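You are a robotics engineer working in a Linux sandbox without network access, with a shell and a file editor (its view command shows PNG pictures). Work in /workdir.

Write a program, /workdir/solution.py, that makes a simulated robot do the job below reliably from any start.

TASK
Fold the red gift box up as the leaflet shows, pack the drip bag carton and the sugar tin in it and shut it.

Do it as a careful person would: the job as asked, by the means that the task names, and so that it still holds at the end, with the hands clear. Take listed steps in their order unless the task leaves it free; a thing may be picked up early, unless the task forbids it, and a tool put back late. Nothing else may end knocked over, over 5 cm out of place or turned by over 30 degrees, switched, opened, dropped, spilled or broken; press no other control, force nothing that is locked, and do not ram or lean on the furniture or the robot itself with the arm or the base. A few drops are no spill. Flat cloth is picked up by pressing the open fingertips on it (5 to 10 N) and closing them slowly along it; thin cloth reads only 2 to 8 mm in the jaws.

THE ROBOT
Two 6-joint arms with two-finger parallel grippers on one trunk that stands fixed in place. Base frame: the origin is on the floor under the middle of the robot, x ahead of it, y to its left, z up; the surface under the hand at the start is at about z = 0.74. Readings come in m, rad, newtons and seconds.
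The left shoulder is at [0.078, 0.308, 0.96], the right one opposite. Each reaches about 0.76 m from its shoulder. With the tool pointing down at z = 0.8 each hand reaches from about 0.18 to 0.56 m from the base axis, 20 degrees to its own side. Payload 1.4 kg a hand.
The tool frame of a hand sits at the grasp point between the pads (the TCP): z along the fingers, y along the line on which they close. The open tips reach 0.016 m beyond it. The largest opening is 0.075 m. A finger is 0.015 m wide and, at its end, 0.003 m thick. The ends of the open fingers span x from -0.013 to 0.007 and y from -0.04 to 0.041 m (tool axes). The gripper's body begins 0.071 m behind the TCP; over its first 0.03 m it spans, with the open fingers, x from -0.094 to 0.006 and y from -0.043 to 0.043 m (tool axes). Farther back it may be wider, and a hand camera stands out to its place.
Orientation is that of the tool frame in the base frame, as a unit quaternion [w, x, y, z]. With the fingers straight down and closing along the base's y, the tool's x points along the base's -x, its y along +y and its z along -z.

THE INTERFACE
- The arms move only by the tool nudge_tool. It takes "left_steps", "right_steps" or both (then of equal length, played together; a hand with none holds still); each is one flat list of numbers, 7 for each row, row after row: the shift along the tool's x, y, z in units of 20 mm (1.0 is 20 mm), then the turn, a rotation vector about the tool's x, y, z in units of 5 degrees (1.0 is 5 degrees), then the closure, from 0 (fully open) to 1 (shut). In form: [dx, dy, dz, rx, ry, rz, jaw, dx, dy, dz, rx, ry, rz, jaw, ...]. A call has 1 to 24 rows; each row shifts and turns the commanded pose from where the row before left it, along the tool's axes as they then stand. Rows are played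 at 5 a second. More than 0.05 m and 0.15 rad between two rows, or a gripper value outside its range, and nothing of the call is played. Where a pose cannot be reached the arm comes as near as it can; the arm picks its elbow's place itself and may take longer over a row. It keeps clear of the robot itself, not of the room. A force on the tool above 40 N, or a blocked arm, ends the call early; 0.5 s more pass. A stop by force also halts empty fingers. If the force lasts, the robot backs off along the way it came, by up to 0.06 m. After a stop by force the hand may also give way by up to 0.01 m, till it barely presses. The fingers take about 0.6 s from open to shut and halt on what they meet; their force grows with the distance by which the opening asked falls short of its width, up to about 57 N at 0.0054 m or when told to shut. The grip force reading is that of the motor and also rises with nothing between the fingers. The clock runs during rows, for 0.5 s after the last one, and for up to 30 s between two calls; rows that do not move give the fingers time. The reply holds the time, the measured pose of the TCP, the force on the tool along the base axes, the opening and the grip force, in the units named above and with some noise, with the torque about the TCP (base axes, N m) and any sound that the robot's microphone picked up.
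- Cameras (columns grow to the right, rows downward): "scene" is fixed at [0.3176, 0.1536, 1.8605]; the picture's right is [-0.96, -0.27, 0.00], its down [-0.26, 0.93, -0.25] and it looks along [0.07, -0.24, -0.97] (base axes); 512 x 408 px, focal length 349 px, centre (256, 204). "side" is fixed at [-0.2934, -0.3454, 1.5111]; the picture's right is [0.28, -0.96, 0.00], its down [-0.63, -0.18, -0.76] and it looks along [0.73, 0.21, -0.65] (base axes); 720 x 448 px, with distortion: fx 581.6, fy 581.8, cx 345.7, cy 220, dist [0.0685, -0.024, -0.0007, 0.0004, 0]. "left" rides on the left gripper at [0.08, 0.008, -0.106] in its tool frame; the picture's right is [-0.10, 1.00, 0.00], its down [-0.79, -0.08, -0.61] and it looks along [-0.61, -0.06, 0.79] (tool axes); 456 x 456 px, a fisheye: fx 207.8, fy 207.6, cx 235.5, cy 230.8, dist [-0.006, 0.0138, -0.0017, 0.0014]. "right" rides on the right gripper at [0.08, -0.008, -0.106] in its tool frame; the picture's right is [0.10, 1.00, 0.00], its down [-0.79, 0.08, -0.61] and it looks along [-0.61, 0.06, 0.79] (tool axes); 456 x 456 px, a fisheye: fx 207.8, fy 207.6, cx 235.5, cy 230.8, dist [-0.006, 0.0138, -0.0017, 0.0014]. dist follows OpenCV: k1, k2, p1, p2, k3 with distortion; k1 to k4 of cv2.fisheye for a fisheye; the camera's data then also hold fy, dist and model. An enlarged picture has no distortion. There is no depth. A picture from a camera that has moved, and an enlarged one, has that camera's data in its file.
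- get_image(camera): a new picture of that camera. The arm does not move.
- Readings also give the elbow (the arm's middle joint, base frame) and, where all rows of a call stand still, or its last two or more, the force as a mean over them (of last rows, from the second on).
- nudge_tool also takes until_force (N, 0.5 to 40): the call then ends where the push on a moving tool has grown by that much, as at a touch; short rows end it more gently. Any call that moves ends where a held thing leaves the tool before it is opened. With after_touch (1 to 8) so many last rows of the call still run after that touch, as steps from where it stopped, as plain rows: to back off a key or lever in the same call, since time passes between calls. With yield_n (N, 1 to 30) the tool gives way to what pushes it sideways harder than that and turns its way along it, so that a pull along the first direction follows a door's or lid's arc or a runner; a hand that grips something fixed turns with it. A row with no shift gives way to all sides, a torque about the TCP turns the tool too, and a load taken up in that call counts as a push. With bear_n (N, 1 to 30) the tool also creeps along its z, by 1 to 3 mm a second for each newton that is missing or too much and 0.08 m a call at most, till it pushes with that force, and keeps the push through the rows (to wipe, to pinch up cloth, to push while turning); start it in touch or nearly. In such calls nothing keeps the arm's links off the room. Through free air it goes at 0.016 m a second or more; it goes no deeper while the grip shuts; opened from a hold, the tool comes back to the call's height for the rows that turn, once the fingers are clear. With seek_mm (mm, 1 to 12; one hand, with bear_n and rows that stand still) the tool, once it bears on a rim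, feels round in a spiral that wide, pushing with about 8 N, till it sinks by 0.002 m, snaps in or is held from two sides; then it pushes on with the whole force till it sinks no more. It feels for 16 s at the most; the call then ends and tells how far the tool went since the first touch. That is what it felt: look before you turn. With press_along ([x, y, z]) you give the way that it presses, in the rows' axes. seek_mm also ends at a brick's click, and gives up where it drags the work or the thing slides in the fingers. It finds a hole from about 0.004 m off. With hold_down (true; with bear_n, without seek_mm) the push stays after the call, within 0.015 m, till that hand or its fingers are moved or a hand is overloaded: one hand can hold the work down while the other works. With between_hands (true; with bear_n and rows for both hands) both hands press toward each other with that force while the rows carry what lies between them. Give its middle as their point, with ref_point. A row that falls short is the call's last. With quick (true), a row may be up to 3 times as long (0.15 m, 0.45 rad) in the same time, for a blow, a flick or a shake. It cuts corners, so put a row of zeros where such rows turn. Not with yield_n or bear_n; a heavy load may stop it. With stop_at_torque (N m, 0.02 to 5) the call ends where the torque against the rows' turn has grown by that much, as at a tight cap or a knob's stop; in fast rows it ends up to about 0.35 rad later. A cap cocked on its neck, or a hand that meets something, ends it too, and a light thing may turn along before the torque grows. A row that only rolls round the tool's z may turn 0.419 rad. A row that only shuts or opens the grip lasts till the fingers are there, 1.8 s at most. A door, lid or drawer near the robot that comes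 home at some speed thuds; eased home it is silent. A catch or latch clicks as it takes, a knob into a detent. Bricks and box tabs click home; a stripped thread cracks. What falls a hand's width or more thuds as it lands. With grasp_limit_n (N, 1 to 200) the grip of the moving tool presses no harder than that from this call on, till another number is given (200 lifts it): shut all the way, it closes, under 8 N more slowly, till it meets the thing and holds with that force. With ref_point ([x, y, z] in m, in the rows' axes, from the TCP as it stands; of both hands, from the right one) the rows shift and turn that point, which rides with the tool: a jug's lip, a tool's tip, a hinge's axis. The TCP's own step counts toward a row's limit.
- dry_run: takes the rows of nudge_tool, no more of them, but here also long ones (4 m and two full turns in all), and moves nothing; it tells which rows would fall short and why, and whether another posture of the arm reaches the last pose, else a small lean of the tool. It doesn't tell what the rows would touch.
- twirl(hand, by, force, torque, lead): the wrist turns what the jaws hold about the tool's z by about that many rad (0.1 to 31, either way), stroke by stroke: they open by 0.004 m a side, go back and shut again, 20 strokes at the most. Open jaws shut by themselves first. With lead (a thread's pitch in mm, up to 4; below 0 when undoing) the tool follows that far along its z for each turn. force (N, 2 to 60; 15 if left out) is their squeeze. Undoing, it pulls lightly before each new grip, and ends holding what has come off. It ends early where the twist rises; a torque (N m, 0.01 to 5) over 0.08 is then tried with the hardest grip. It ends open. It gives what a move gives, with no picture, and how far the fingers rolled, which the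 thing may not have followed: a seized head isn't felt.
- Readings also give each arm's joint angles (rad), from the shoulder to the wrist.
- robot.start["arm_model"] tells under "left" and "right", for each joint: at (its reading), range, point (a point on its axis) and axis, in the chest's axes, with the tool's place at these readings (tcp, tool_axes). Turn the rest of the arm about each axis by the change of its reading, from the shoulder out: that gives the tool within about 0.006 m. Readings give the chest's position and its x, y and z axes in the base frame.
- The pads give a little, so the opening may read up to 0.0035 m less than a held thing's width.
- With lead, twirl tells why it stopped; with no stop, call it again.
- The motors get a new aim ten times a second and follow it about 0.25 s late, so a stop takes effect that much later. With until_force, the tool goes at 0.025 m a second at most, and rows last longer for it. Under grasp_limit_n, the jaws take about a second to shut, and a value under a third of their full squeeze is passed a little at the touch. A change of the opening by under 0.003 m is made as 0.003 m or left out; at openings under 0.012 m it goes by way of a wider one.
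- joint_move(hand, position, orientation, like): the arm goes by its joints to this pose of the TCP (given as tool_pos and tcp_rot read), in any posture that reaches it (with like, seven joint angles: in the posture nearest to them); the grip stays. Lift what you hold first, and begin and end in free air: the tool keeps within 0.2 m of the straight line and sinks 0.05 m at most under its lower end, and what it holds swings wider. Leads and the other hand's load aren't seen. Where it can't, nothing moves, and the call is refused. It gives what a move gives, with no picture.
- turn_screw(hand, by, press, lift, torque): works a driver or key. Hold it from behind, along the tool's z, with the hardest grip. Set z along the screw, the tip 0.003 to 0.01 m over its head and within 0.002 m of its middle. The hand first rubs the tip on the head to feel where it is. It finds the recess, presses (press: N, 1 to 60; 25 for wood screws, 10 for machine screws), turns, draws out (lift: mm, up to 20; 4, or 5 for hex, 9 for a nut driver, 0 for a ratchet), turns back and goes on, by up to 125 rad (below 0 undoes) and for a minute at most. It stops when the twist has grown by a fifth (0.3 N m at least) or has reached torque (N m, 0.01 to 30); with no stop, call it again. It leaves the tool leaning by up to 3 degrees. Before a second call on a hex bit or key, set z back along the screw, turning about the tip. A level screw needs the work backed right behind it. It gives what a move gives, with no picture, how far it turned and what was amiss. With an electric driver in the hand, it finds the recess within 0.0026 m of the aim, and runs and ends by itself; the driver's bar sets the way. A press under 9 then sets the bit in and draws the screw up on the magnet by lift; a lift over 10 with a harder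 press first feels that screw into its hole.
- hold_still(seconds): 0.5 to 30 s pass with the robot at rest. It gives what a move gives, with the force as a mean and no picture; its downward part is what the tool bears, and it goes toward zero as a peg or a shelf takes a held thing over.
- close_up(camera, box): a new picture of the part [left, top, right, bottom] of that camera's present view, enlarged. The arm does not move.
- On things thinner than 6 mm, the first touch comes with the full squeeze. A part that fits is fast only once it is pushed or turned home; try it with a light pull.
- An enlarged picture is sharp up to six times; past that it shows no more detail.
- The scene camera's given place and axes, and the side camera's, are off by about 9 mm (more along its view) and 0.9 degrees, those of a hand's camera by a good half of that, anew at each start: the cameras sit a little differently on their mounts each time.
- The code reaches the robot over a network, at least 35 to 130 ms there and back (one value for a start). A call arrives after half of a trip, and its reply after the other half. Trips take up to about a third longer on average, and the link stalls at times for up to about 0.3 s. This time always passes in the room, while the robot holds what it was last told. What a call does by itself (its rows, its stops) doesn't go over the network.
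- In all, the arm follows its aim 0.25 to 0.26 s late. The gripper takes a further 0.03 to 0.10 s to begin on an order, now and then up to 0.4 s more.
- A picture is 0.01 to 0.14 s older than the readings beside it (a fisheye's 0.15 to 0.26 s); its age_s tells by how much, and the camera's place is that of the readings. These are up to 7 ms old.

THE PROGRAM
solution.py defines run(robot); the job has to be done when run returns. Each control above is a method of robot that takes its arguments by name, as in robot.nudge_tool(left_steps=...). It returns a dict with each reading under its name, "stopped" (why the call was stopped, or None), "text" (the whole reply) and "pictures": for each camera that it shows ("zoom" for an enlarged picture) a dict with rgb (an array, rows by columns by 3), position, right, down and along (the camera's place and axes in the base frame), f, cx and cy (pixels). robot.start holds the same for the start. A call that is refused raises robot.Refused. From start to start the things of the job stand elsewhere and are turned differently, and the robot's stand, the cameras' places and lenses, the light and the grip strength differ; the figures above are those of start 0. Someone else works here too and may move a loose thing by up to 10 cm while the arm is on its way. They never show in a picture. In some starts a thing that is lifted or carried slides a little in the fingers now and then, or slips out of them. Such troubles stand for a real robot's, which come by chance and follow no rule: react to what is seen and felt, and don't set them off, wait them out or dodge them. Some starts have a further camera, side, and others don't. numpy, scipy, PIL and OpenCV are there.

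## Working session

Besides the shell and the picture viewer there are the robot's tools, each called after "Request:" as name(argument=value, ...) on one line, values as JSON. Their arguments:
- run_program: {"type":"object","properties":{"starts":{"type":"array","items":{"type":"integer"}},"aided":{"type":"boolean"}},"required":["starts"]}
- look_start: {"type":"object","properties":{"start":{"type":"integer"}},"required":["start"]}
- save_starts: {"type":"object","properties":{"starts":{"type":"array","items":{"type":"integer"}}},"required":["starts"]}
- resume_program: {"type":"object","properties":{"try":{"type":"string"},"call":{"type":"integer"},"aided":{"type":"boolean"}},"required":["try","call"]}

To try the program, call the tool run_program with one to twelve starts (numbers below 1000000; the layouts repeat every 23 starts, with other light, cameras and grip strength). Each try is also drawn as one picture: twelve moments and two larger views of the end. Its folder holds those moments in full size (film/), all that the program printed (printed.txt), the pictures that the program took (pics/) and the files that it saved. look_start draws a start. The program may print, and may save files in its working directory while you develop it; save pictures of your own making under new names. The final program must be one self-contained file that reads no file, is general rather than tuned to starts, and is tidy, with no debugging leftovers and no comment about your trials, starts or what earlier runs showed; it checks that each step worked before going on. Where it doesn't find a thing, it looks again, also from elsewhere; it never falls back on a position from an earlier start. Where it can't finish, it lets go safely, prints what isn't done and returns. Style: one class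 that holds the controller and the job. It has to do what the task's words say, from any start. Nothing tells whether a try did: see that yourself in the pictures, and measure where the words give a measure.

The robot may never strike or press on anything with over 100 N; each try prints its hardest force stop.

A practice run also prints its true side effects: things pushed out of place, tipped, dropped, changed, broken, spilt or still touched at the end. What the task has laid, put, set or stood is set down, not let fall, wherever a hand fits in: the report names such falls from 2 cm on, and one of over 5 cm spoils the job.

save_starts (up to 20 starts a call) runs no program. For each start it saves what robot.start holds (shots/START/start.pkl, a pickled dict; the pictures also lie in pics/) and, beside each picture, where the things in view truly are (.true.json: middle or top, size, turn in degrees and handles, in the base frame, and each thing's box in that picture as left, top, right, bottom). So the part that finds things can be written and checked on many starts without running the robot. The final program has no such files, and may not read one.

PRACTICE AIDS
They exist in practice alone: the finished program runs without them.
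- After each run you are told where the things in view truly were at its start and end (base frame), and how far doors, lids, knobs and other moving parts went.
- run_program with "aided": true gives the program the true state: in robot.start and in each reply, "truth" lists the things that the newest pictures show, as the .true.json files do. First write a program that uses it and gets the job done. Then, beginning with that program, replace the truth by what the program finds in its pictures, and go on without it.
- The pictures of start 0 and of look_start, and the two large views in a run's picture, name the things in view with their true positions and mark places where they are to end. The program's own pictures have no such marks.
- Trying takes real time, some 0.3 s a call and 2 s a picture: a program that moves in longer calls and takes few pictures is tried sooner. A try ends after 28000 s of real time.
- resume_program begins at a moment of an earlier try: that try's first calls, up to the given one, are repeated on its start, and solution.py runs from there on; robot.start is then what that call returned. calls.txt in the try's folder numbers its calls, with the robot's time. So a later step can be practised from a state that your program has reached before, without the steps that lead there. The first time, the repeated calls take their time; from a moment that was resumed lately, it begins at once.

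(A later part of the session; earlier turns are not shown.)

```bash
cd /workdir && cat src/e_move.py src/k_lid.py dev.py
```

```text
class Trouble(Exception):
    """The job cannot go on."""


class Setback(Exception):
    """A step has failed and may be tried again."""


def between(start, end, least=1):
    """Aims (place, turn, opening) that lead from one to another in steps that a row can take."""
    shift, turn = end[0] - start[0], rotvec(start[1].T @ end[1])
    count = max(least, int(max(norm(shift) / 48, norm(turn) / .145)) + 1)
    return [(start[0] + share * shift, start[1] @ rot(share * turn), end[2]) for share in np.arange(1, count + 1) / count]


def level(tracks):
    """Makes the hands' lists of aims equally long."""
    length = max(len(aims) for _, aims in tracks)
    return [(arm, aims + aims[-1:] * (length - len(aims))) for arm, aims in tracks]


def way(p=None, R=None, opening=None, force=NONE, step=30., rest=0):
    """A waypoint of the fingertips: the force they are to exert there, the mm a row, and rows of rest after it."""
    return SimpleNamespace(p=p, R=R, opening=opening, force=np.asarray(force, float), step=step, rest=rest)


class GiftPacker:
    def __init__(self, robot):
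        self.robot = robot
        self.reading = robot.start
        self.left, self.right = self.arms = [self.make_arm('left', 1), self.make_arm('right', -1)]
        self.scene = make_view(robot.start['pictures']['scene'])
        self.scene_errors = np.zeros(6)
        self.box = dict(dict.fromkeys(PANELS, 0.), z=741.5)
        self.sessions = []

    def make_arm(self, name, sign):
        start = self.robot.start
        model, chest = start['arm_model'][name], np.array(start['chest position'])
        turn = from_axes(*model['tool_axes'])
        low, high = np.array(model['range'])[JOINTS].T
        arm = SimpleNamespace(
            name=name, sign=sign, zero=np.array(model['at'])[JOINTS], low=low, high=high, turn=turn,
            points=(np.array(model['point'])[JOINTS] + chest) * 1000, axes=unit(np.array(model['axis'])[JOINTS]),
            tip=(np.array(model['tcp']) + chest) * 1000 + turn @ TIP, errors=np.zeros(len(ERROR_SPREAD)),
            opening=WIDE, sightings=[])
        self.adopt_reading(arm)
        tcp, R = self.read_pose(arm)
        view = make_view(start['pictures'][name])
        arm.camera, arm.view = (R.T @ (view.p - tcp) - TIP, R.T @ view.R), view
        return arm

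    # ------------------------------------------------------------ moving

    def other(self, arm):
        return self.right if arm is self.left else self.left

    def joints(self, arm):
        return np.array(self.reading[f'{arm.name}_joint angles'])[JOINTS]

    def gap(self, arm):
        return self.reading[f'{arm.name}_opening'] * 1000

    def read_pose(self, arm):
        R = Rotation.from_quat(np.roll(self.reading[f'{arm.name}_tcp_rot'], -1)).as_matrix()
        return np.array(self.reading[f'{arm.name}_tool_pos']) * 1000, R

    def command_reading(self, arm):
        """Commands the pose that is read, so that the pose from which the next rows count is known."""
        try:
            self.robot.joint_move(hand=arm.name, position=list(self.reading[f'{arm.name}_tool_pos']),
                                  orientation=list(self.reading[f'{arm.name}_tcp_rot']),
                                  like=list(self.reading[f'{arm.name}_joint angles']))
        except self.robot.Refused as refusal:
            print(f'{arm.name} hand: {refusal}')
        arm.sent = (*self.read_pose(arm), arm.opening)
        return arm.sent

    def adopt_reading(self, arm):
        arm.aim = self.command_reading(arm)
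        arm.order, arm.lag, arm.force = self.joints(arm), np.zeros(6), NONE
        arm.q = arm.order + arm.errors[:6]
        arm.p, arm.R = true_pose(arm, arm.order, arm.errors)

    def push(self, arm):
        """The force that the fingertips exert, from how far the soft joints are held off their orders."""
        q = self.joints(arm)
        A = levers(arm, q) / (STIFFNESS * FRICTION)[:, None]
        return np.linalg.lstsq(A, (arm.order - arm.lag - q) / FRICTION, rcond=None)[0]

    def links(self, arm, force=NONE):
        q = self.joints(arm)
        return q + slack(arm, q, arm.lag, force)

    def felt(self, arm):
        """Where the fingertips truly are."""
        return true_pose(arm, self.links(arm, self.push(arm)), arm.errors)[0]

    def plan(self, arm, point):
        """The aims for one waypoint. Turns are made joint by joint, so that the wrist stays within its range."""
        p0, R0, q0, force0, opening0 = arm.p, arm.R, arm.q, arm.force, arm.opening
        p1 = p0 if point.p is None else np.asarray(point.p, float)
        R1 = R0 if point.R is None else point.R
        opening1 = opening0 if point.opening is None else point.opening
        turn = rotvec(R1 @ R0.T)
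        far = norm(turn) > .8
        q1 = solve(arm, p1, R1)[0] if far else q0
        sweep = abs(q1 - q0).sum() if far else norm(turn)
        count = int(max(norm(p1 - p0) / point.step, sweep / min(.12, point.step / 100),
                        norm(point.force - force0) * 3 / point.step)) + 1
        aims = []
        for share in np.arange(1, count + 1) / count:
            if far and share < 1:
                R = true_pose(arm, q0 + share * (q1 - q0) - arm.errors[:6], arm.errors)[1]
            else:
                R = rot(turn * share) @ R0
            arm.p, arm.R, arm.force = p0 + share * (p1 - p0), R, force0 + share * (point.force - force0)
            arm.opening = opening0 + share * (opening1 - opening0)
            aims += self.order(arm)
        return aims + aims[-1:] * point.rest

    def order(self, arm):
        """Aims for the arm's new target, which is set off by what its force and the joints' friction will take."""
        q = solve(arm, arm.p, arm.R, arm.q)[0]
        arm.lag, arm.q = np.clip(arm.lag + 2 * (q - arm.q), -FRICTION, FRICTION), q
        motors = q - arm.errors[:6] - slack(arm, q, arm.lag, arm.force)
        arm.order = np.clip(motors + arm.lag + levers(arm, q) @ arm.force / STIFFNESS, arm.low, arm.high)
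        tip, R = chain(arm, arm.order)[:2]
        before, arm.aim = arm.aim, (tip - R @ TIP, R, arm.opening)
        return between(before, arm.aim)

    def rows(self, arm, aims):
        rows = []
        for aim in aims:
            (p0, R0, _), (p1, R1, opening), arm.sent = arm.sent, aim, aim
            rows += [*(p1 - p0) @ R0 / 20, *np.degrees(rotvec(R0.T @ R1)) / 5, np.clip(1 - opening / WIDE, 0, 1)]
        return [float(value) for value in rows]

    def play(self, tracks, **options):
        """Plays the aims of one hand or both.

        A call that ends early resets the commands of both arms. After a mere slip or a row that fell a little
        short, the hands go on from where they are.
        """
        tracks, breaks = level(tracks), 0
        while tracks[0][1]:
            self.reading = self.robot.nudge_tool(
                **{f'{arm.name}_steps': self.rows(arm, aims[:24]) for arm, aims in tracks}, **options)
            short = re.search(r'out of reach.*', self.reading['text'])
            why = self.reading['stopped'] or (short and short[0])
            if not why:
                tracks = [(arm, aims[24:]) for arm, aims in tracks]
                continue
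            breaks += 1
            if breaks > 4 or not re.search('left the tool|out of reach', why):
                for arm in self.arms:
                    self.adopt_reading(arm)
                raise Setback(why)
            row = re.search(r'row (\d+)', why)
            rest = {arm.name: aims[int(row[1]) + 1 if row else 1:] for arm, aims in tracks}
            ahead = [rest.get(arm.name) or [arm.aim] for arm in self.arms]
            tracks = level([(arm, between(self.command_reading(arm), aims[0], 4) + aims[1:])
                            for arm, aims in zip(self.arms, ahead)])

    def move(self, arm, *points, **options):
        self.play([(arm, [aim for point in points for aim in self.plan(arm, point)])], **options)

    def move_both(self, *pairs):
        """Moves the hands in step through pairs of waypoints, the left hand's first."""
        tracks = [(arm, []) for arm in self.arms]
        for pair in pairs:
            tracks = level([(arm, aims + self.plan(arm, point)) for (arm, aims), point in zip(tracks, pair)])
        self.play(tracks)

    def trace(self, arms, *steps):
        """Takes these hands through their waypoints one by one, each set off by what they fell short of those before.

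        Where a hand pushes, only the shortfall along its push counts.
        """
        offs = np.zeros((len(arms), 3))
        for points in steps:
            self.play([(arm, self.plan(arm, way(point.p + off, point.R, point.opening, point.force, point.step)))
                       for arm, point, off in zip(arms, points, offs)])
            for arm, point, off in zip(arms, points, offs):
                miss, push = point.p - self.felt(arm), unit(point.force)
                off[:] = np.clip(off + .7 * (miss @ push * push if push.any() else miss), -12, 12)

    def settle(self, arm):
        self.trace([arm], *[[way(arm.p, step=3)]] * 3)

    def wait(self, seconds):
        for done in np.arange(0, seconds, 30):
            self.reading = self.robot.hold_still(seconds=float(min(30, seconds - done)))

    def rise(self, arm, height):
        """Waypoints that draw a hand back along its fingers, then up to this height over the table."""
        top = self.box['z'] + height
        back = arm.p - arm.R[:, 2] * np.clip(top - arm.p[2], 0, 85)
        return [way(step=15), way(back, step=20), way([*back[:2], max(top, back[2])])]

    def over(self, arm, p, R, opening, height):
        """Waypoints to above a place, crossing at this height over the table."""
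        return self.rise(arm, height) + [way([*p[:2], max(p[2], self.box['z'] + height)], R, opening, step=40)]

    def reach(self, arm, p, R, opening=0, height=85):
        """Waypoints that bring the fingertips to a place, at last along the fingers."""
        before = p - 80 * R[:, 2]
        return self.over(arm, before, R, opening, height) + [way(before), way(p, step=15)]

    def park(self, *arms, height=120):
        for arm in arms:
            place = np.array([270, 450 * arm.sign, 1000.])
            if norm(arm.p - place) > 1:
                self.move(arm, *self.over(arm, place, tool(180), WIDE, height))

    def at(self, x, y, z=0., box=None):
        """A point of the box frame in the base frame."""
        box = box or self.box
        return rz(box['yaw']) @ [x, y, z] + [box['x'], box['y'], box['z']]

    def along(self, x, y, z=0.):
        return rz(self.box['yaw']) @ [x, y, z]

    def hand(self, camera, toward=0., lean=0.):
        """A turn of the hand, by azimuths in the box frame."""
        return rz(self.box['yaw']) @ tool(camera, toward, lean)

    # ------------------------------------------------------------ the lid

    def on_tuck(self, arm, lid, tuck=0., opening=0, away=0., press=0., step=12):
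        """A waypoint that has the tuck flap between the fingers, from this arm's side."""
        placed = frames({**self.box, 'lid': lid, 'tuck': tuck})
        R, t = placed['tuck']
        camera, slope = 90 + 90 * arm.sign, self.box['back'] + lid + tuck
        turn = rz(self.box['yaw']) @ rx(slope - 90) @ rz(arm.sign * max(0, 108 - slope) * .45) @ tool(camera, camera, 63)
        return way(R @ [-45 * arm.sign, 238, 0] + t - away * turn[:, 2], turn, opening, -press * placed['lid'][0][:, 1], step)

    def hold_corner(self, arm):
        self.hold_down(arm, self.beside(arm, 91, -26, 62), self.sided(arm, -152, -62, 42), (0, 0, -14), 110)

    def fold_wing(self, arm, goal):
        def turn(a):
            return self.sided(arm, *[np.interp(a, [0, 130], ends) for ends in ((-100, -150), (-10, -70), (63, 63))])

        name = f'{arm.name} wing'
        self.stand_by(arm)
        self.move(arm, *self.reach(arm, self.against(name, -35, 45, 175, turn(0)).p, turn(0)))
        self.overfold(arm, name, 37, 175, turn, -10, goal, 2.5, 5)
        self.stand_by(arm, 150)

    def fold_flaps(self):
        """Folds the lid's wings, while each hand in turn holds the lid upright, and then its tuck flap."""
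        left, right = self.arms
        self.hold_corner(left)
        entry = self.on_tuck(right, self.box['lid'])
        self.move(right, *self.reach(right, entry.p, entry.R, 65, 150))
        self.move(right, *[self.on_tuck(right, lid, opening=opening)
                           for lid, opening in zip(np.linspace(self.box['lid'], 18, 6), np.linspace(65, 20, 6))])
        self.box['lid'] = 18
        self.pinch(right)
        self.move(right, self.on_tuck(right, 18, press=7, step=6))
        self.tell('upright')
        self.fold_wing(left, 160)
        self.tell('wing')
        entry = self.on_tuck(left, 18)
        self.move(left, *self.reach(left, entry.p, entry.R, 40))
        self.pinch(left)
        self.move(left, self.on_tuck(left, 18, press=7, step=6))
        self.move(right, way(step=6), way(opening=40, rest=3), self.on_tuck(right, 18, opening=40, away=130))
        self.tell('handed')
        self.fold_wing(right, 160)
        self.relocate()
        self.hold_corner(right)
        self.tell('wing')
        self.move(left, *[self.on_tuck(left, 18 - .42 * tuck, tuck, press=6) for tuck in np.linspace(15, 104, 7)])
        self.tell('tuck')
        self.wait(5)
        self.move(left, *[self.on_tuck(left, lid, tuck, press=2) for lid, tuck in ((-15, 80), (-3, 56))],
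                  way(opening=30, rest=4), self.on_tuck(left, -3, 56, 30, 90))

    def tuck_in(self):
        """One finger steers the tuck flap in behind the front wall, while its fellow brings the lid's edge down.

        The other hand backs the box.
        """
        left, right = self.arms

        def astride(name, radius, lid, tuck, tilt, opening, force=(0, 0), away=0.):
            R = rz(self.box['yaw']) @ rx(tilt) @ tool(0, 0, 20)
            panel, t = frames({**self.box, 'lid': lid, 'tuck': tuck})[name]
            across = R[:, 1] * np.sign(R[2, 1]) * (opening if name == 'tuck' else -opening) / 2
            return way(panel @ (PANELS[name].crease + [0, radius, -HALF - away]) + t + across, R, opening,
                       self.along(0, *force), 6)

        lid, tuck = self.box['lid'], self.box['tuck']
        above = astride('tuck', 36, lid, tuck, 12, 42, away=20)
        self.move(right, *self.reach(right, above.p, above.R, 42, 150), astride('tuck', 36, lid, tuck, 12, 42),
                  *[astride('tuck', 36, *angles, 42, (0, -1)) for angles in np.linspace((lid, tuck + 8, 12), (35, 72, 27), 6)[1:]])
        self.tell('lid held')
        behind = self.against('back', 90, 48, 0, self.sided(left, -70, 12, 48))
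        self.move(left, *self.reach(left, behind.p + self.along(0, 12), behind.R, height=150), behind)
        self.settle(left)
        self.move(left, way(force=self.along(0, -1)))
        self.trace([right], *[[astride('tuck', 36, *step)] for step in (
            (36, 84, 30, 42, (.3, -1)), (37, 96, 33, 42, (.7, -1)), (40, 105, 35, 39, (1, -1.5)), (44, 111, 37, 35, (1, -2)),
            (50, 113, 39, 35, (1, -3)), (56, 113, 41, 35, (1, -3)), (62, 112, 43, 35, (1, -3)), (68, 110, 45, 35, (1, -3)),
            (70, 109, 45, 35, (1, -3)))])
        self.shot()
        self.move(left, way(step=4), way(left.p + self.along(0, 15), step=6))
        for lid, tilt, force in ((70, 33, 3), (74, 20, 4), (80, 12, 4), (86, 8, 5), (90, 8, 6), (90, 8, 14)):
            self.move(right, astride('lid', 86, lid, 90, tilt, 42, (-force * cos(lid), -force)))
        self.wait(8)
        self.move(right, *self.rise(right, 140))
        self.stand_by(left)


# ================================================================ DEV ONLY
import pickle, sys, time, builtins, traceback, glob, copy
sys.path.insert(0, '/workdir')
np.set_printoptions(suppress=True, linewidth=220, precision=1)
def log(*a):
    with open('log.txt', 'a') as f: builtins.print(*a, file=f)
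TN = {'front wall': 'front', 'back wall': 'back', 'lid': 'lid', 'tuck flap': 'tuck'}
for _s in ('left', 'right'):
    for _a, _b in (('front ear', 'front ear'), ('back ear', 'back ear'), ('outer wall', 'outer'), ('wall top', 'top'), ('inner wall', 'inner'), ('lid wing', 'wing')): TN[f'{_s} {_a}'] = f'{_s} {_b}'
def short(n): return ''.join(w[0] for w in n.split()).upper() if ' ' in n else n
class Proxy:
    def __init__(s, robot): s._r = robot; s.n = 0; s.start = robot.start; s.Refused = robot.Refused; s.T = {}; s.heard = []; s.note(robot.start)
    def note(s, r):
        for t in r.get('truth', []): s.T[TN.get(t['name'].replace('red gift box ', ''), t['name'])] = t
        if r.get('stopped'): log('   STOPPED', s.n, r['stopped'])
        for l in r.get('text', '').split('\n'):
            if 'short' in l: log('   SHORT', s.n, l[:260])
            if re.search('click|thud|sound|heard|crack', l): log('   HEARD', s.n, l[:160])
    def __getattr__(s, k):
        def f(**kw):
            s.n += 1; r = getattr(s._r, k)(**kw); s.note(r); return r
        return f
class Dev(GiftPacker):
    verbose = False
    def angles(s): return {k: t['now'] for k, t in s.robot.T.items() if 'now' in t and k in PANELS}
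    def tell(s, *a):
        T = s.robot.T; b = T.get('red gift box'); pose = ''
        if b and hasattr(s, 'gauge'): pose = 'dbox %s' % (np.r_[rz(-s.box['yaw']) @ (np.array(b['centre']) * 1000 + s.gauge[:3] - s.at(0, 0)), wrap(b['yaw'] + s.gauge[3] - s.box['yaw']), b['tilt']].round().astype(int))
        if pose == getattr(s, 'oldpose', ''): pose = ''
        else: s.oldpose = pose
        A = s.angles(); old = getattr(s, 'told', {}); s.told = {k: v if abs(v - old.get(k, 0)) > .9 else old.get(k, 0) for k, v in A.items()}
        log(f'[{s.robot.n}]', *a, pose, ' '.join(f'{short(k)}={v:.0f}' for k, v in sorted(A.items()) if abs(v - old.get(k, 0)) > .9))
    def set_gauge(s):
        b = s.robot.T.get('red gift box')
        if b: s.gauge = np.r_[s.at(0, 0) - np.array(b['centre']) * 1000, wrap(s.box['yaw'] - b['yaw'])]; log('gauge', s.gauge)
    def cheat(s): s.box.update(s.angles())
    def relocate(s):
        b = s.robot.T['red gift box']; x, y, _ = np.array(b['centre']) * 1000 + s.gauge[:3]; s.box.update(x=x, y=y, yaw=b['yaw'] + s.gauge[3]); s.cheat()
    def thing(s, n, f):
        t = s.robot.T[n]; return SimpleNamespace(p=np.array(t['centre']) * 1000 + s.gauge[:3], yaw=t['yaw'] + s.gauge[3], squeeze=f)
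    def loc(s, p): return rz(-s.box['yaw']) @ (p - s.at(0, 0))
    def order(s, arm):
        r = super().order(arm); m = solve(arm, arm.p, arm.R, arm.q)[1]
        if m > 3 and m > getattr(s, 'miss', (0,))[0]: s.miss = (int(m), arm.name, arm.p.round().tolist(), arm.q.round(2).tolist())
        return r
    def play(s, plans, **kw):
        ok = super().play(plans, **kw)
        if hasattr(s, 'miss'): log('   IK MISS', s.robot.n, s.miss); del s.miss
        if s.verbose: s.tell(*[f'{a.name[0]} {s.loc(a.p).round().astype(int)} e{(s.loc(s.felt(a)) - s.loc(a.p)).round().astype(int)} F{(rz(-s.box["yaw"]) @ s.push(a)).round().astype(int)} o{s.gap(a):.0f}' for a, _ in plans])
        return ok
    split = False
    def move(s, arm, *points, **kw):
        if not s.split: return super().move(arm, *points, **kw)
        k = next((i for i, p in enumerate(points) if p.step <= s.split), len(points) - 1)
        return all([GiftPacker.move(s, arm, *points[:k + 1], **kw)] + [GiftPacker.move(s, arm, p, **kw) for p in points[k + 1:]])
    def shot(s, p=(0, 0, 40), r=170):
        v = s.side; P = s.at(*p); s.enlarged('side', v, project(v, P), r * v.focus[0] / norm(P - v.p))
    def save(s, name):
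        d = copy.deepcopy({k: v for k, v in s.__dict__.items() if k not in ('robot', 'reading', 'verbose', 'split')})
        for v in [v for x in d['sessions'] for _, v, _ in x.sights] + [z[0] for a in d['arms'] for z in a.sightings]: v.image = None
        for v in [d['scene'], d['side']] + [a.view for a in d['arms']]:
            if v: v.image = np.zeros(v.image.shape[:2], bool)
        pickle.dump((d, s.robot.n, s.robot.T), open(f'{name}.pkl', 'wb')); s.tell('SAVED', name, 't=%.0f' % s.reading['t'], 'real %.0f' % (time.time() - T0))
T0 = time.time()
def begin(robot, state=None):
    P = Proxy(robot)
    if state is None:
        s = Dev(P); s.side = make_view(robot.start['pictures']['side']) if 'side' in robot.start['pictures'] else None; return s
    run, name = state.split('/')
    d, P.n, T = pickle.load(open(glob.glob(f'/workdir/runs/{run}*/{name}.pkl')[0], 'rb')); P.T = {**T, **P.T}
    s = Dev.__new__(Dev); s.__dict__.update(d); s.robot = P; s.reading = robot.start
    for a in s.arms:
        if len(a.aim) == 2: a.aim = a.sent = (*a.aim, a.opening)
    return s
def run(robot):
    try: main(robot)
    except Exception: log('\n'.join(l[:150] for l in traceback.format_exc().split('\n') if not l.startswith('    '))[-700:])
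def need(s, name, lo, hi):
    v = s.angles()[name]
    if not lo <= v <= hi: s.shot(); raise Trouble(f'{name}={v}')
```

```bash
cd /workdir && cat src/d_see.py src/f_look.py src/g_drag.py
```

```text
# ---------------------------------------------------------------- pictures

def redness(colours):
    return (colours[..., 0] - colours[..., 1]) / (colours[..., 0] + 10)


def is_warm(colours):
    return colours[..., 0] - colours[..., 2] > .2 * colours[..., 0] + 8


def make_view(picture):
    image = cv2.GaussianBlur(np.asarray(picture['rgb'], np.float32), (0, 0), .7)
    warm = redness(image[is_warm(image)])
    card, table = warm[warm > .41], warm[warm <= .41]
    return SimpleNamespace(
        image=image, p=np.array(picture['position']) * 1000,
        R=from_axes(picture['right'], picture['down'], picture['along']),
        focus=np.array([picture['f'], picture.get('fy', picture['f'])]),
        centre=np.array([picture['cx'], picture['cy']]) - .5,
        fisheye=np.r_[np.array(picture['dist'])[::-1], 1] if picture.get('model') == 'fisheye' else None,
        limit=(np.median(card) + np.median(table)) / 2 if min(len(card), len(table)) > 200 else .41)


def through_lens(view, local):
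    if view.fisheye is None:
        return local[..., :2] / np.maximum(local[..., 2:], 1) * view.focus + view.centre
    radius = norm(local[..., :2]) + 1e-9
    angle = np.arctan2(radius, local[..., 2])
    return local[..., :2] * (angle * np.polyval(view.fisheye, angle ** 2) / radius)[..., None] * view.focus + view.centre


def project(view, points):
    return through_lens(view, (points - view.p) @ view.R)


def pick(image, pixels):
    pixels = np.clip(pixels, -9, 9999).astype(np.float32)
    return cv2.remap(image, pixels[..., 0], pixels[..., 1], cv2.INTER_LINEAR)


def silhouette(view, points, faces):
    mask = np.zeros(view.image.shape[:2], np.uint8)
    for side in (-HALF, 0, HALF):
        pixels = np.round(np.clip(project(view, points + side * faces), -999, 1999) * 8).astype(np.int32)
        for outline in np.split(pixels, np.nonzero(np.diff(OWNER))[0] + 1):
            cv2.fillPoly(mask, [outline], 1, shift=3)
    return mask


def find_outline(view, placed, reach):
    """Where the card's outline lies in a view, within so many pixels of where the model has it.

    Gives the rim points found, how many pixels each lies farther out, and the pixels for each mm moved.
    """
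    points, outward, faces = rims(placed)
    mask = silhouette(view, points, faces)
    pixels = project(view, points)
    slopes = np.stack([project(view, points + step) - pixels for step in np.eye(3) / 10], -1) * 10
    normals = unit(dot(slopes, cross(outward, faces)[:, None]))[:, ::-1] * [1, -1]
    normals *= np.sign(dot(dot(slopes, outward[:, None]), normals))[:, None]
    gains = (slopes * normals[..., None]).sum(1)
    points = points + HALF * np.sign(dot(gains, faces))[:, None] * faces
    pixels = project(view, points)
    index = np.nonzero(~pick(mask, pixels[:, None] + normals[:, None] * np.arange(2, 6)[:, None]).any(1))[0]
    if not len(index):
        return index, points[index], np.zeros(0), gains[index]

    steps = np.arange(-reach - 4, reach + 4.1, .5)
    colours = pick(view.image, pixels[index, None] + normals[index, None] * steps[:, None])
    red = redness(colours)
    ground = (red < view.limit) & (is_warm(colours) | (colours[..., 0] > 120))
    mean = np.full((1, 8), 1 / 8, np.float32)
    within = cv2.filter2D(np.clip((red - view.limit) / .08, -1, 1).astype(np.float32), -1, mean, anchor=(7, 0))
    beyond = cv2.filter2D(ground.astype(np.float32) * 2 - 1, -1, mean, anchor=(0, 0))
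    best = (within + beyond - .4 * abs(steps) / (reach + 1))[:, 8:-8].argmax(1) + 8
    rows = np.arange(len(index))
    across = colours[rows[:, None], best[:, None] + np.arange(-7, 8)]
    across = across - across[:, -2:].mean(1, keepdims=True)
    card = across[:, :2].mean(1, keepdims=True)
    share = np.clip(dot(across, card) / (dot(card, card) + 1e-6), 0, 1)
    good = (within[rows, best] > .5) & (beyond[rows, best] > .5)
    index = index[good]
    return index, points[index], (steps[best] + (share.sum(1) - 7.5) / 2)[good], gains[index]


def fit_box(box, spread, views, reaches=(12, 8, 5, 3, 2)):
    """Fits the figures named in spread, and the cameras within their own spread, to the card's outline.

    Gives the box and the doubt left in each figure. The views are corrected in place.
    """
    box, keys = dict(box), list(spread)
    prior = np.concatenate([[spread[key] for key in keys]] + [view.spread for view in views]) ** -2.
    total = np.zeros(len(prior))
    for reach in reaches:
        placed, rows, misses = frames(box), [], []
        for n, view in enumerate(views):
            index, points, miss, gains = find_outline(view, placed, reach)
            row = np.zeros((len(index), len(prior)))
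            for i, key in enumerate(keys):
                row[:, i] = dot(gains, motion(placed, key, points, index))
            row[:, len(keys) + 6 * n:][:, :6] = -np.c_[gains, cross(points - view.p, gains)]
            view.support = (abs(miss) < 1).sum()
            rows.append(row)
            misses.append(miss)
        J, miss = np.concatenate(rows), np.concatenate(misses)
        step = np.zeros(len(prior))
        for scale in np.geomspace(reach, reach / 4, 5):
            weights = 1 / (1 + ((miss - J @ step) / scale) ** 2) ** 2 / (1 + 2 * scale) ** 2
            information = (J.T * weights) @ J + np.diag(prior)
            step = np.linalg.solve(information, J.T @ (weights * miss) - prior * total)
        total += step
        for key, change in zip(keys, step):
            box[key] += change
        for view, change in zip(views, step[len(keys):].reshape(-1, 6)):
            view.p, view.R = view.p + change[:3], rot(change[3:]) @ view.R
    return box, np.linalg.inv(information)


def camera_spread(shift, turn):
    return np.repeat([shift, np.radians(turn)], 3)


def table_grid(z, cell):
    x, y = np.meshgrid(np.arange(0., 960, cell), np.arange(-680., 680, cell))
    return np.stack([x, y, np.full_like(x, z)], -1)


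def search_blank(view, z, cell=4):
    """The place and turn of the flat blank that fit a view best, and how well, from 0 to 1."""
    grid = table_grid(z, cell)
    colours = pick(view.image, project(view, grid))
    evidence = np.where(redness(colours) > view.limit, 1, -1. * is_warm(colours)).astype(np.float32)
    best, size = (0, 0, 0, 0), 320 // cell
    for yaw in range(-180, 180, 3):
        shape = np.zeros((2 * size + 1,) * 2, np.float32)
        for panel in PANELS.values():
            cv2.fillPoly(shape, [np.round(panel.outline @ rz(yaw)[:2, :2].T / cell + size).astype(np.int32)], 1)
        kernel = 2 * shape - cv2.dilate(shape, np.ones((9, 9)))
        _, score, _, (i, j) = cv2.minMaxLoc(cv2.filter2D(evidence, -1, kernel, borderType=cv2.BORDER_CONSTANT))
        best = max(best, (score / abs(kernel).sum(), *grid[j, i, :2], yaw))
    return best


def finger_ends(opening):
    return np.array([[5.8, side * (opening / 2 + 1.7), -1.5] for side in (-1, 1)])


def find_finger_ends(view, camera, opening):
    """The pixels at which the two open fingers end, in an enlarged picture of the hand's own camera."""
    warmth = view.image[..., 0] - view.image[..., 2]
    dark = (warmth < np.maximum(.5 * cv2.dilate(warmth, np.ones((31, 31))), 15)).astype(np.float32)
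    found = []
    for side, end in zip((-1, 1), finger_ends(opening)):
        corners = end + [[0, 0, 0], [0, 4 * side, -20], [0, -1.7 * side, -20], [-25, -1.7 * side, -20]]
        pixels = through_lens(view, (corners - camera[0]) @ camera[1])
        shape = np.zeros((61, 61), np.float32)
        cv2.fillConvexPoly(shape, cv2.convexHull((pixels - pixels[0] + 30).astype(np.int32)), 1)
        score = cv2.filter2D(dark, -1, shape / shape.sum() - (1 - shape) / (1 - shape).sum() * 2)
        rows, columns = np.indices(score.shape)
        score[np.hypot(columns - pixels[0, 0], rows - pixels[0, 1]) > .17 * view.focus[0]] = -1
        _, best, _, (u, v) = cv2.minMaxLoc(score)
        near = (dark > 0) & (abs(columns - u) < 12) & (abs(rows - v) < 15)
        if best < .45 or not near.any():
            return None
        top = rows[near].min()
        found.append([columns[near & (rows < top + 4)].mean(), top - .5])
    return np.array(found)

    # ------------------------------------------------------------ looking

    def enlarged(self, camera, view, pixel, half):
        height, width = view.image.shape[:2]
        half = min(half, height / 2 - 1)
        u, v = np.clip(pixel, half, [width - half, height - half])
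        frame = [int(u - half), int(v - half), int(u + half), int(v + half)]
        return make_view(self.robot.close_up(camera=camera, box=frame)['pictures']['zoom'])

    def scene_view(self, p=None, radius=0):
        """A picture from above: all of it, or enlarged around a point."""
        if p is None:
            view = make_view(self.robot.get_image(camera='scene')['pictures']['scene'])
        else:
            half = radius * self.scene.focus[0] / ((p - self.scene.p) @ self.scene.R[:, 2])
            view = self.enlarged('scene', self.scene, project(self.scene, p), half)
        view.p, view.R = view.p + self.scene_errors[:3], rot(self.scene_errors[3:]) @ view.R
        view.spread = camera_spread(.5, .02)
        return view

    def hand_view(self, arm):
        self.reading = self.robot.hold_still(seconds=.5)
        view = make_view(self.robot.get_image(camera=arm.name)['pictures'][arm.name])
        view.links = self.links(arm, arm.force)
        view.p, view.R = camera_pose(arm, view.links, arm.errors)
        view.spread = camera_spread(.8, .2)
        return view

    def find_blank(self):
        for _ in range(3):
            score, x, y, yaw = search_blank(self.scene_view(), self.box['z'])
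            if score > .5:
                self.box.update(x=x, y=y, yaw=yaw)
                view = self.scene_view(self.at(0, 70), 250)
                self.box = fit_box(self.box, dict(x=20, y=20, yaw=10), [view])[0]
                return view
            self.park(*self.arms)
        raise Trouble('the flat box was not found')

    def calibrate(self, stations):
        """Learns how the arms and cameras are off, by looking at the flat blank from several stations."""
        for _ in range(3):
            view = self.find_blank()
            view.spread = camera_spread(15, 1.5)
            session = SimpleNamespace(box=dict(self.box), sights=[], shift=np.zeros(3))
            session.sights.append((None, view, fit_box(self.box, {}, [view], (5, 3, 2))[1]))
            self.sessions.append(session)
            middle = np.clip(self.at(0, 60), [390, -50, 0], [440, 50, 1000])
            for arm in self.arms:
                for x, y, z, camera, toward, lean in stations:
                    R = tool(camera * arm.sign, toward * arm.sign, lean)
                    self.move(arm, way(middle + [x, y * arm.sign, z], R, WIDE, step=40))
                    self.sight_blank(arm, session)
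                self.park(arm)
            before = dict(self.box)
            self.find_blank()
            if norm(self.at(0, 200) - self.at(0, 200, box=before)) + norm(self.at(0, 0) - self.at(0, 0, box=before)) < 6:
                return
            self.sessions.pop()
        raise Trouble('the flat box does not lie still')

    def sight_blank(self, arm, session):
        view = self.hand_view(arm)
        if len(arm.sightings) < 3:
            zoom = self.enlarged(arm.name, arm.view, through_lens(arm.view, -arm.camera[0] @ arm.camera[1]),
                                 .45 * arm.view.focus[0])
            ends = find_finger_ends(zoom, arm.camera, self.gap(arm))
            if ends is not None:
                arm.sightings.append((zoom, self.gap(arm), ends))
        turn = rz(session.box['yaw'] - self.box['yaw'])
        view.p, view.R = self.at(0, 0, box=session.box) + turn @ (view.p - self.at(0, 0)), turn @ view.R
        view.spread = camera_spread(15, 4)
        doubt = fit_box(session.box, {}, [view], (35, 28, 20, 14, 9, 5, 3, 2))[1]
        if view.support > 70:
            session.sights.append((arm, view, doubt + np.diag(camera_spread(.4, .1) ** 2)))
            self.adjust()

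    def adjust(self):
        """Finds the errors of both arms and of the scene camera, and the table's height, that explain all sights."""
        size = len(ERROR_SPREAD)
        spread = np.r_[ERROR_SPREAD, ERROR_SPREAD, camera_spread(12, .9), 15, [50] * 3 * len(self.sessions)]
        whiten = {id(view): np.linalg.inv(np.linalg.cholesky(doubt))
                  for session in self.sessions for _, view, doubt in session.sights}

        def unpack(scaled):
            left, right, scene, height, shifts = np.split(scaled * spread, [size, 2 * size, 2 * size + 6, 2 * size + 7])
            return {'left': left, 'right': right}, scene, 741.5 + height[0], shifts.reshape(-1, 3)

        def misfit(scaled):
            errors, scene, z, shifts = unpack(scaled)
            groups = []
            for session, (x, y, yaw) in zip(self.sessions, shifts):
                origin, back = self.at(0, 0, box=session.box), rz(-yaw)
                for arm, view, _ in session.sights:
                    p, R = (camera_pose(arm, view.links, errors[arm.name]) if arm else
                            (self.scene.p + scene[:3], rot(scene[3:]) @ self.scene.R))
                    p = origin + back @ (p - [origin[0] + x, origin[1] + y, z])
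                    groups.append(whiten[id(view)] @ np.r_[p - view.p, rotvec(back @ R @ view.R.T)])
            for arm in self.arms:
                p, R = arm.camera[0] + errors[arm.name][14:], rot(errors[arm.name][11:14]) @ arm.camera[1]
                groups += [(through_lens(zoom, (finger_ends(gap) - p) @ R) - ends).ravel()
                           for zoom, gap, ends in arm.sightings]
            return np.concatenate([group / (1 + group @ group / 16) ** .3 for group in groups] + [scaled])

        guess = np.r_[self.left.errors, self.right.errors, self.scene_errors, self.box['z'] - 741.5,
                      np.concatenate([session.shift for session in self.sessions])]
        errors, self.scene_errors, z, shifts = unpack(least_squares(misfit, guess / spread, ftol=1e-3, max_nfev=25).x)
        self.left.errors, self.right.errors = errors['left'], errors['right']
        for session, shift in zip(self.sessions, shifts):
            session.shift = shift
        self.box.update({key: session.box[key] + change for key, change in zip(('x', 'y', 'yaw'), shift)}, z=z)

    # ------------------------------------------------------------ bringing the blank within reach

    def on_the_way(self, goal, share):
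        """The blank's pose that far along toward a goal, turning about the middle of its outline."""
        yaw = self.box['yaw'] + share * wrap(goal['yaw'] - self.box['yaw'])
        x, y, _ = (1 - share) * self.at(0, 60) + share * self.at(0, 60, box=goal) - rz(yaw) @ [0, 60, 0]
        return dict(self.box, x=x, y=y, yaw=yaw)

    def drag_turn(self, arm, p):
        toward = azimuth(arm.points[0] - p)
        return tool(toward + 30 * arm.sign, toward - 25 * arm.sign, 27)

    def choose_spots(self, poses):
        """Two spots of the blank that the hands can follow farthest through these poses, and how far."""
        spots = np.array([(x, y) for x in (-190, -130, -65, 0, 65, 130, 190) for y in (-25, 25)]
                         + [(x, y) for x in (-55, 0, 55) for y in (-80, 85, 140, 190, 240)], float)
        tracks = np.array([[self.at(*spot, box=pose) for pose in poses] for spot in spots])
        room = [np.minimum(560 - norm((tracks - arm.points[0])[..., :2]), tracks[..., 0] - 300) for arm in self.arms]
        apart = tracks[:, None] - tracks[None]
        margin = np.minimum(np.minimum(room[0][:, None], room[1][None]),
                            np.minimum(apart[..., 1] - 110, (norm(apart) - 260) / 2))
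        score = np.clip(np.minimum.accumulate(margin, -1), -1, 60)
        score = (100 * (score >= 0) + score / len(poses)).sum(-1)
        i, j = np.unravel_index(score.argmax(), score.shape)
        return spots[[i, j]], (np.minimum.accumulate(margin[i, j]) >= 0).sum()

    def drag_blank(self, goal):
        """Slides the flat blank to a pose under the fingertips of both hands."""
        for _ in range(7):
            if norm(self.at(0, 0) - self.at(0, 0, box=goal)) < 15 and abs(wrap(goal['yaw'] - self.box['yaw'])) < 6:
                return
            poses = [self.on_the_way(goal, share) for share in np.linspace(0, 1, 17)]
            spots, count = self.choose_spots(poses)
            tracks = np.array([[self.at(*spot, HALF, pose) for pose in poses[:max(count, 2)]] for spot in spots])
            for arm, track in zip(self.arms, tracks):
                R = self.drag_turn(arm, track[0])
                self.move(arm, *self.over(arm, track[0], R, 0, 90), way(track[0] + 15 * UP))
            pairs = [[way(track[0], step=6) for track in tracks], [way(force=-8 * UP, step=6)] * 2]
            for i in range(1, tracks.shape[1]):
                pairs.append([way(track[i], self.drag_turn(arm, track[i]), force=3 * unit(track[i] - track[i - 1]) - 8 * UP,
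                                  step=20) for arm, track in zip(self.arms, tracks)])
            self.move_both(*pairs)
            self.move_both([way(self.felt(arm), force=-4 * UP, step=6) for arm in self.arms])
            self.move_both([way(arm.p + 40 * UP, step=10) for arm in self.arms])
            self.park(*self.arms)
            self.find_blank()
        raise Trouble('the flat box could not be slid within reach')
```

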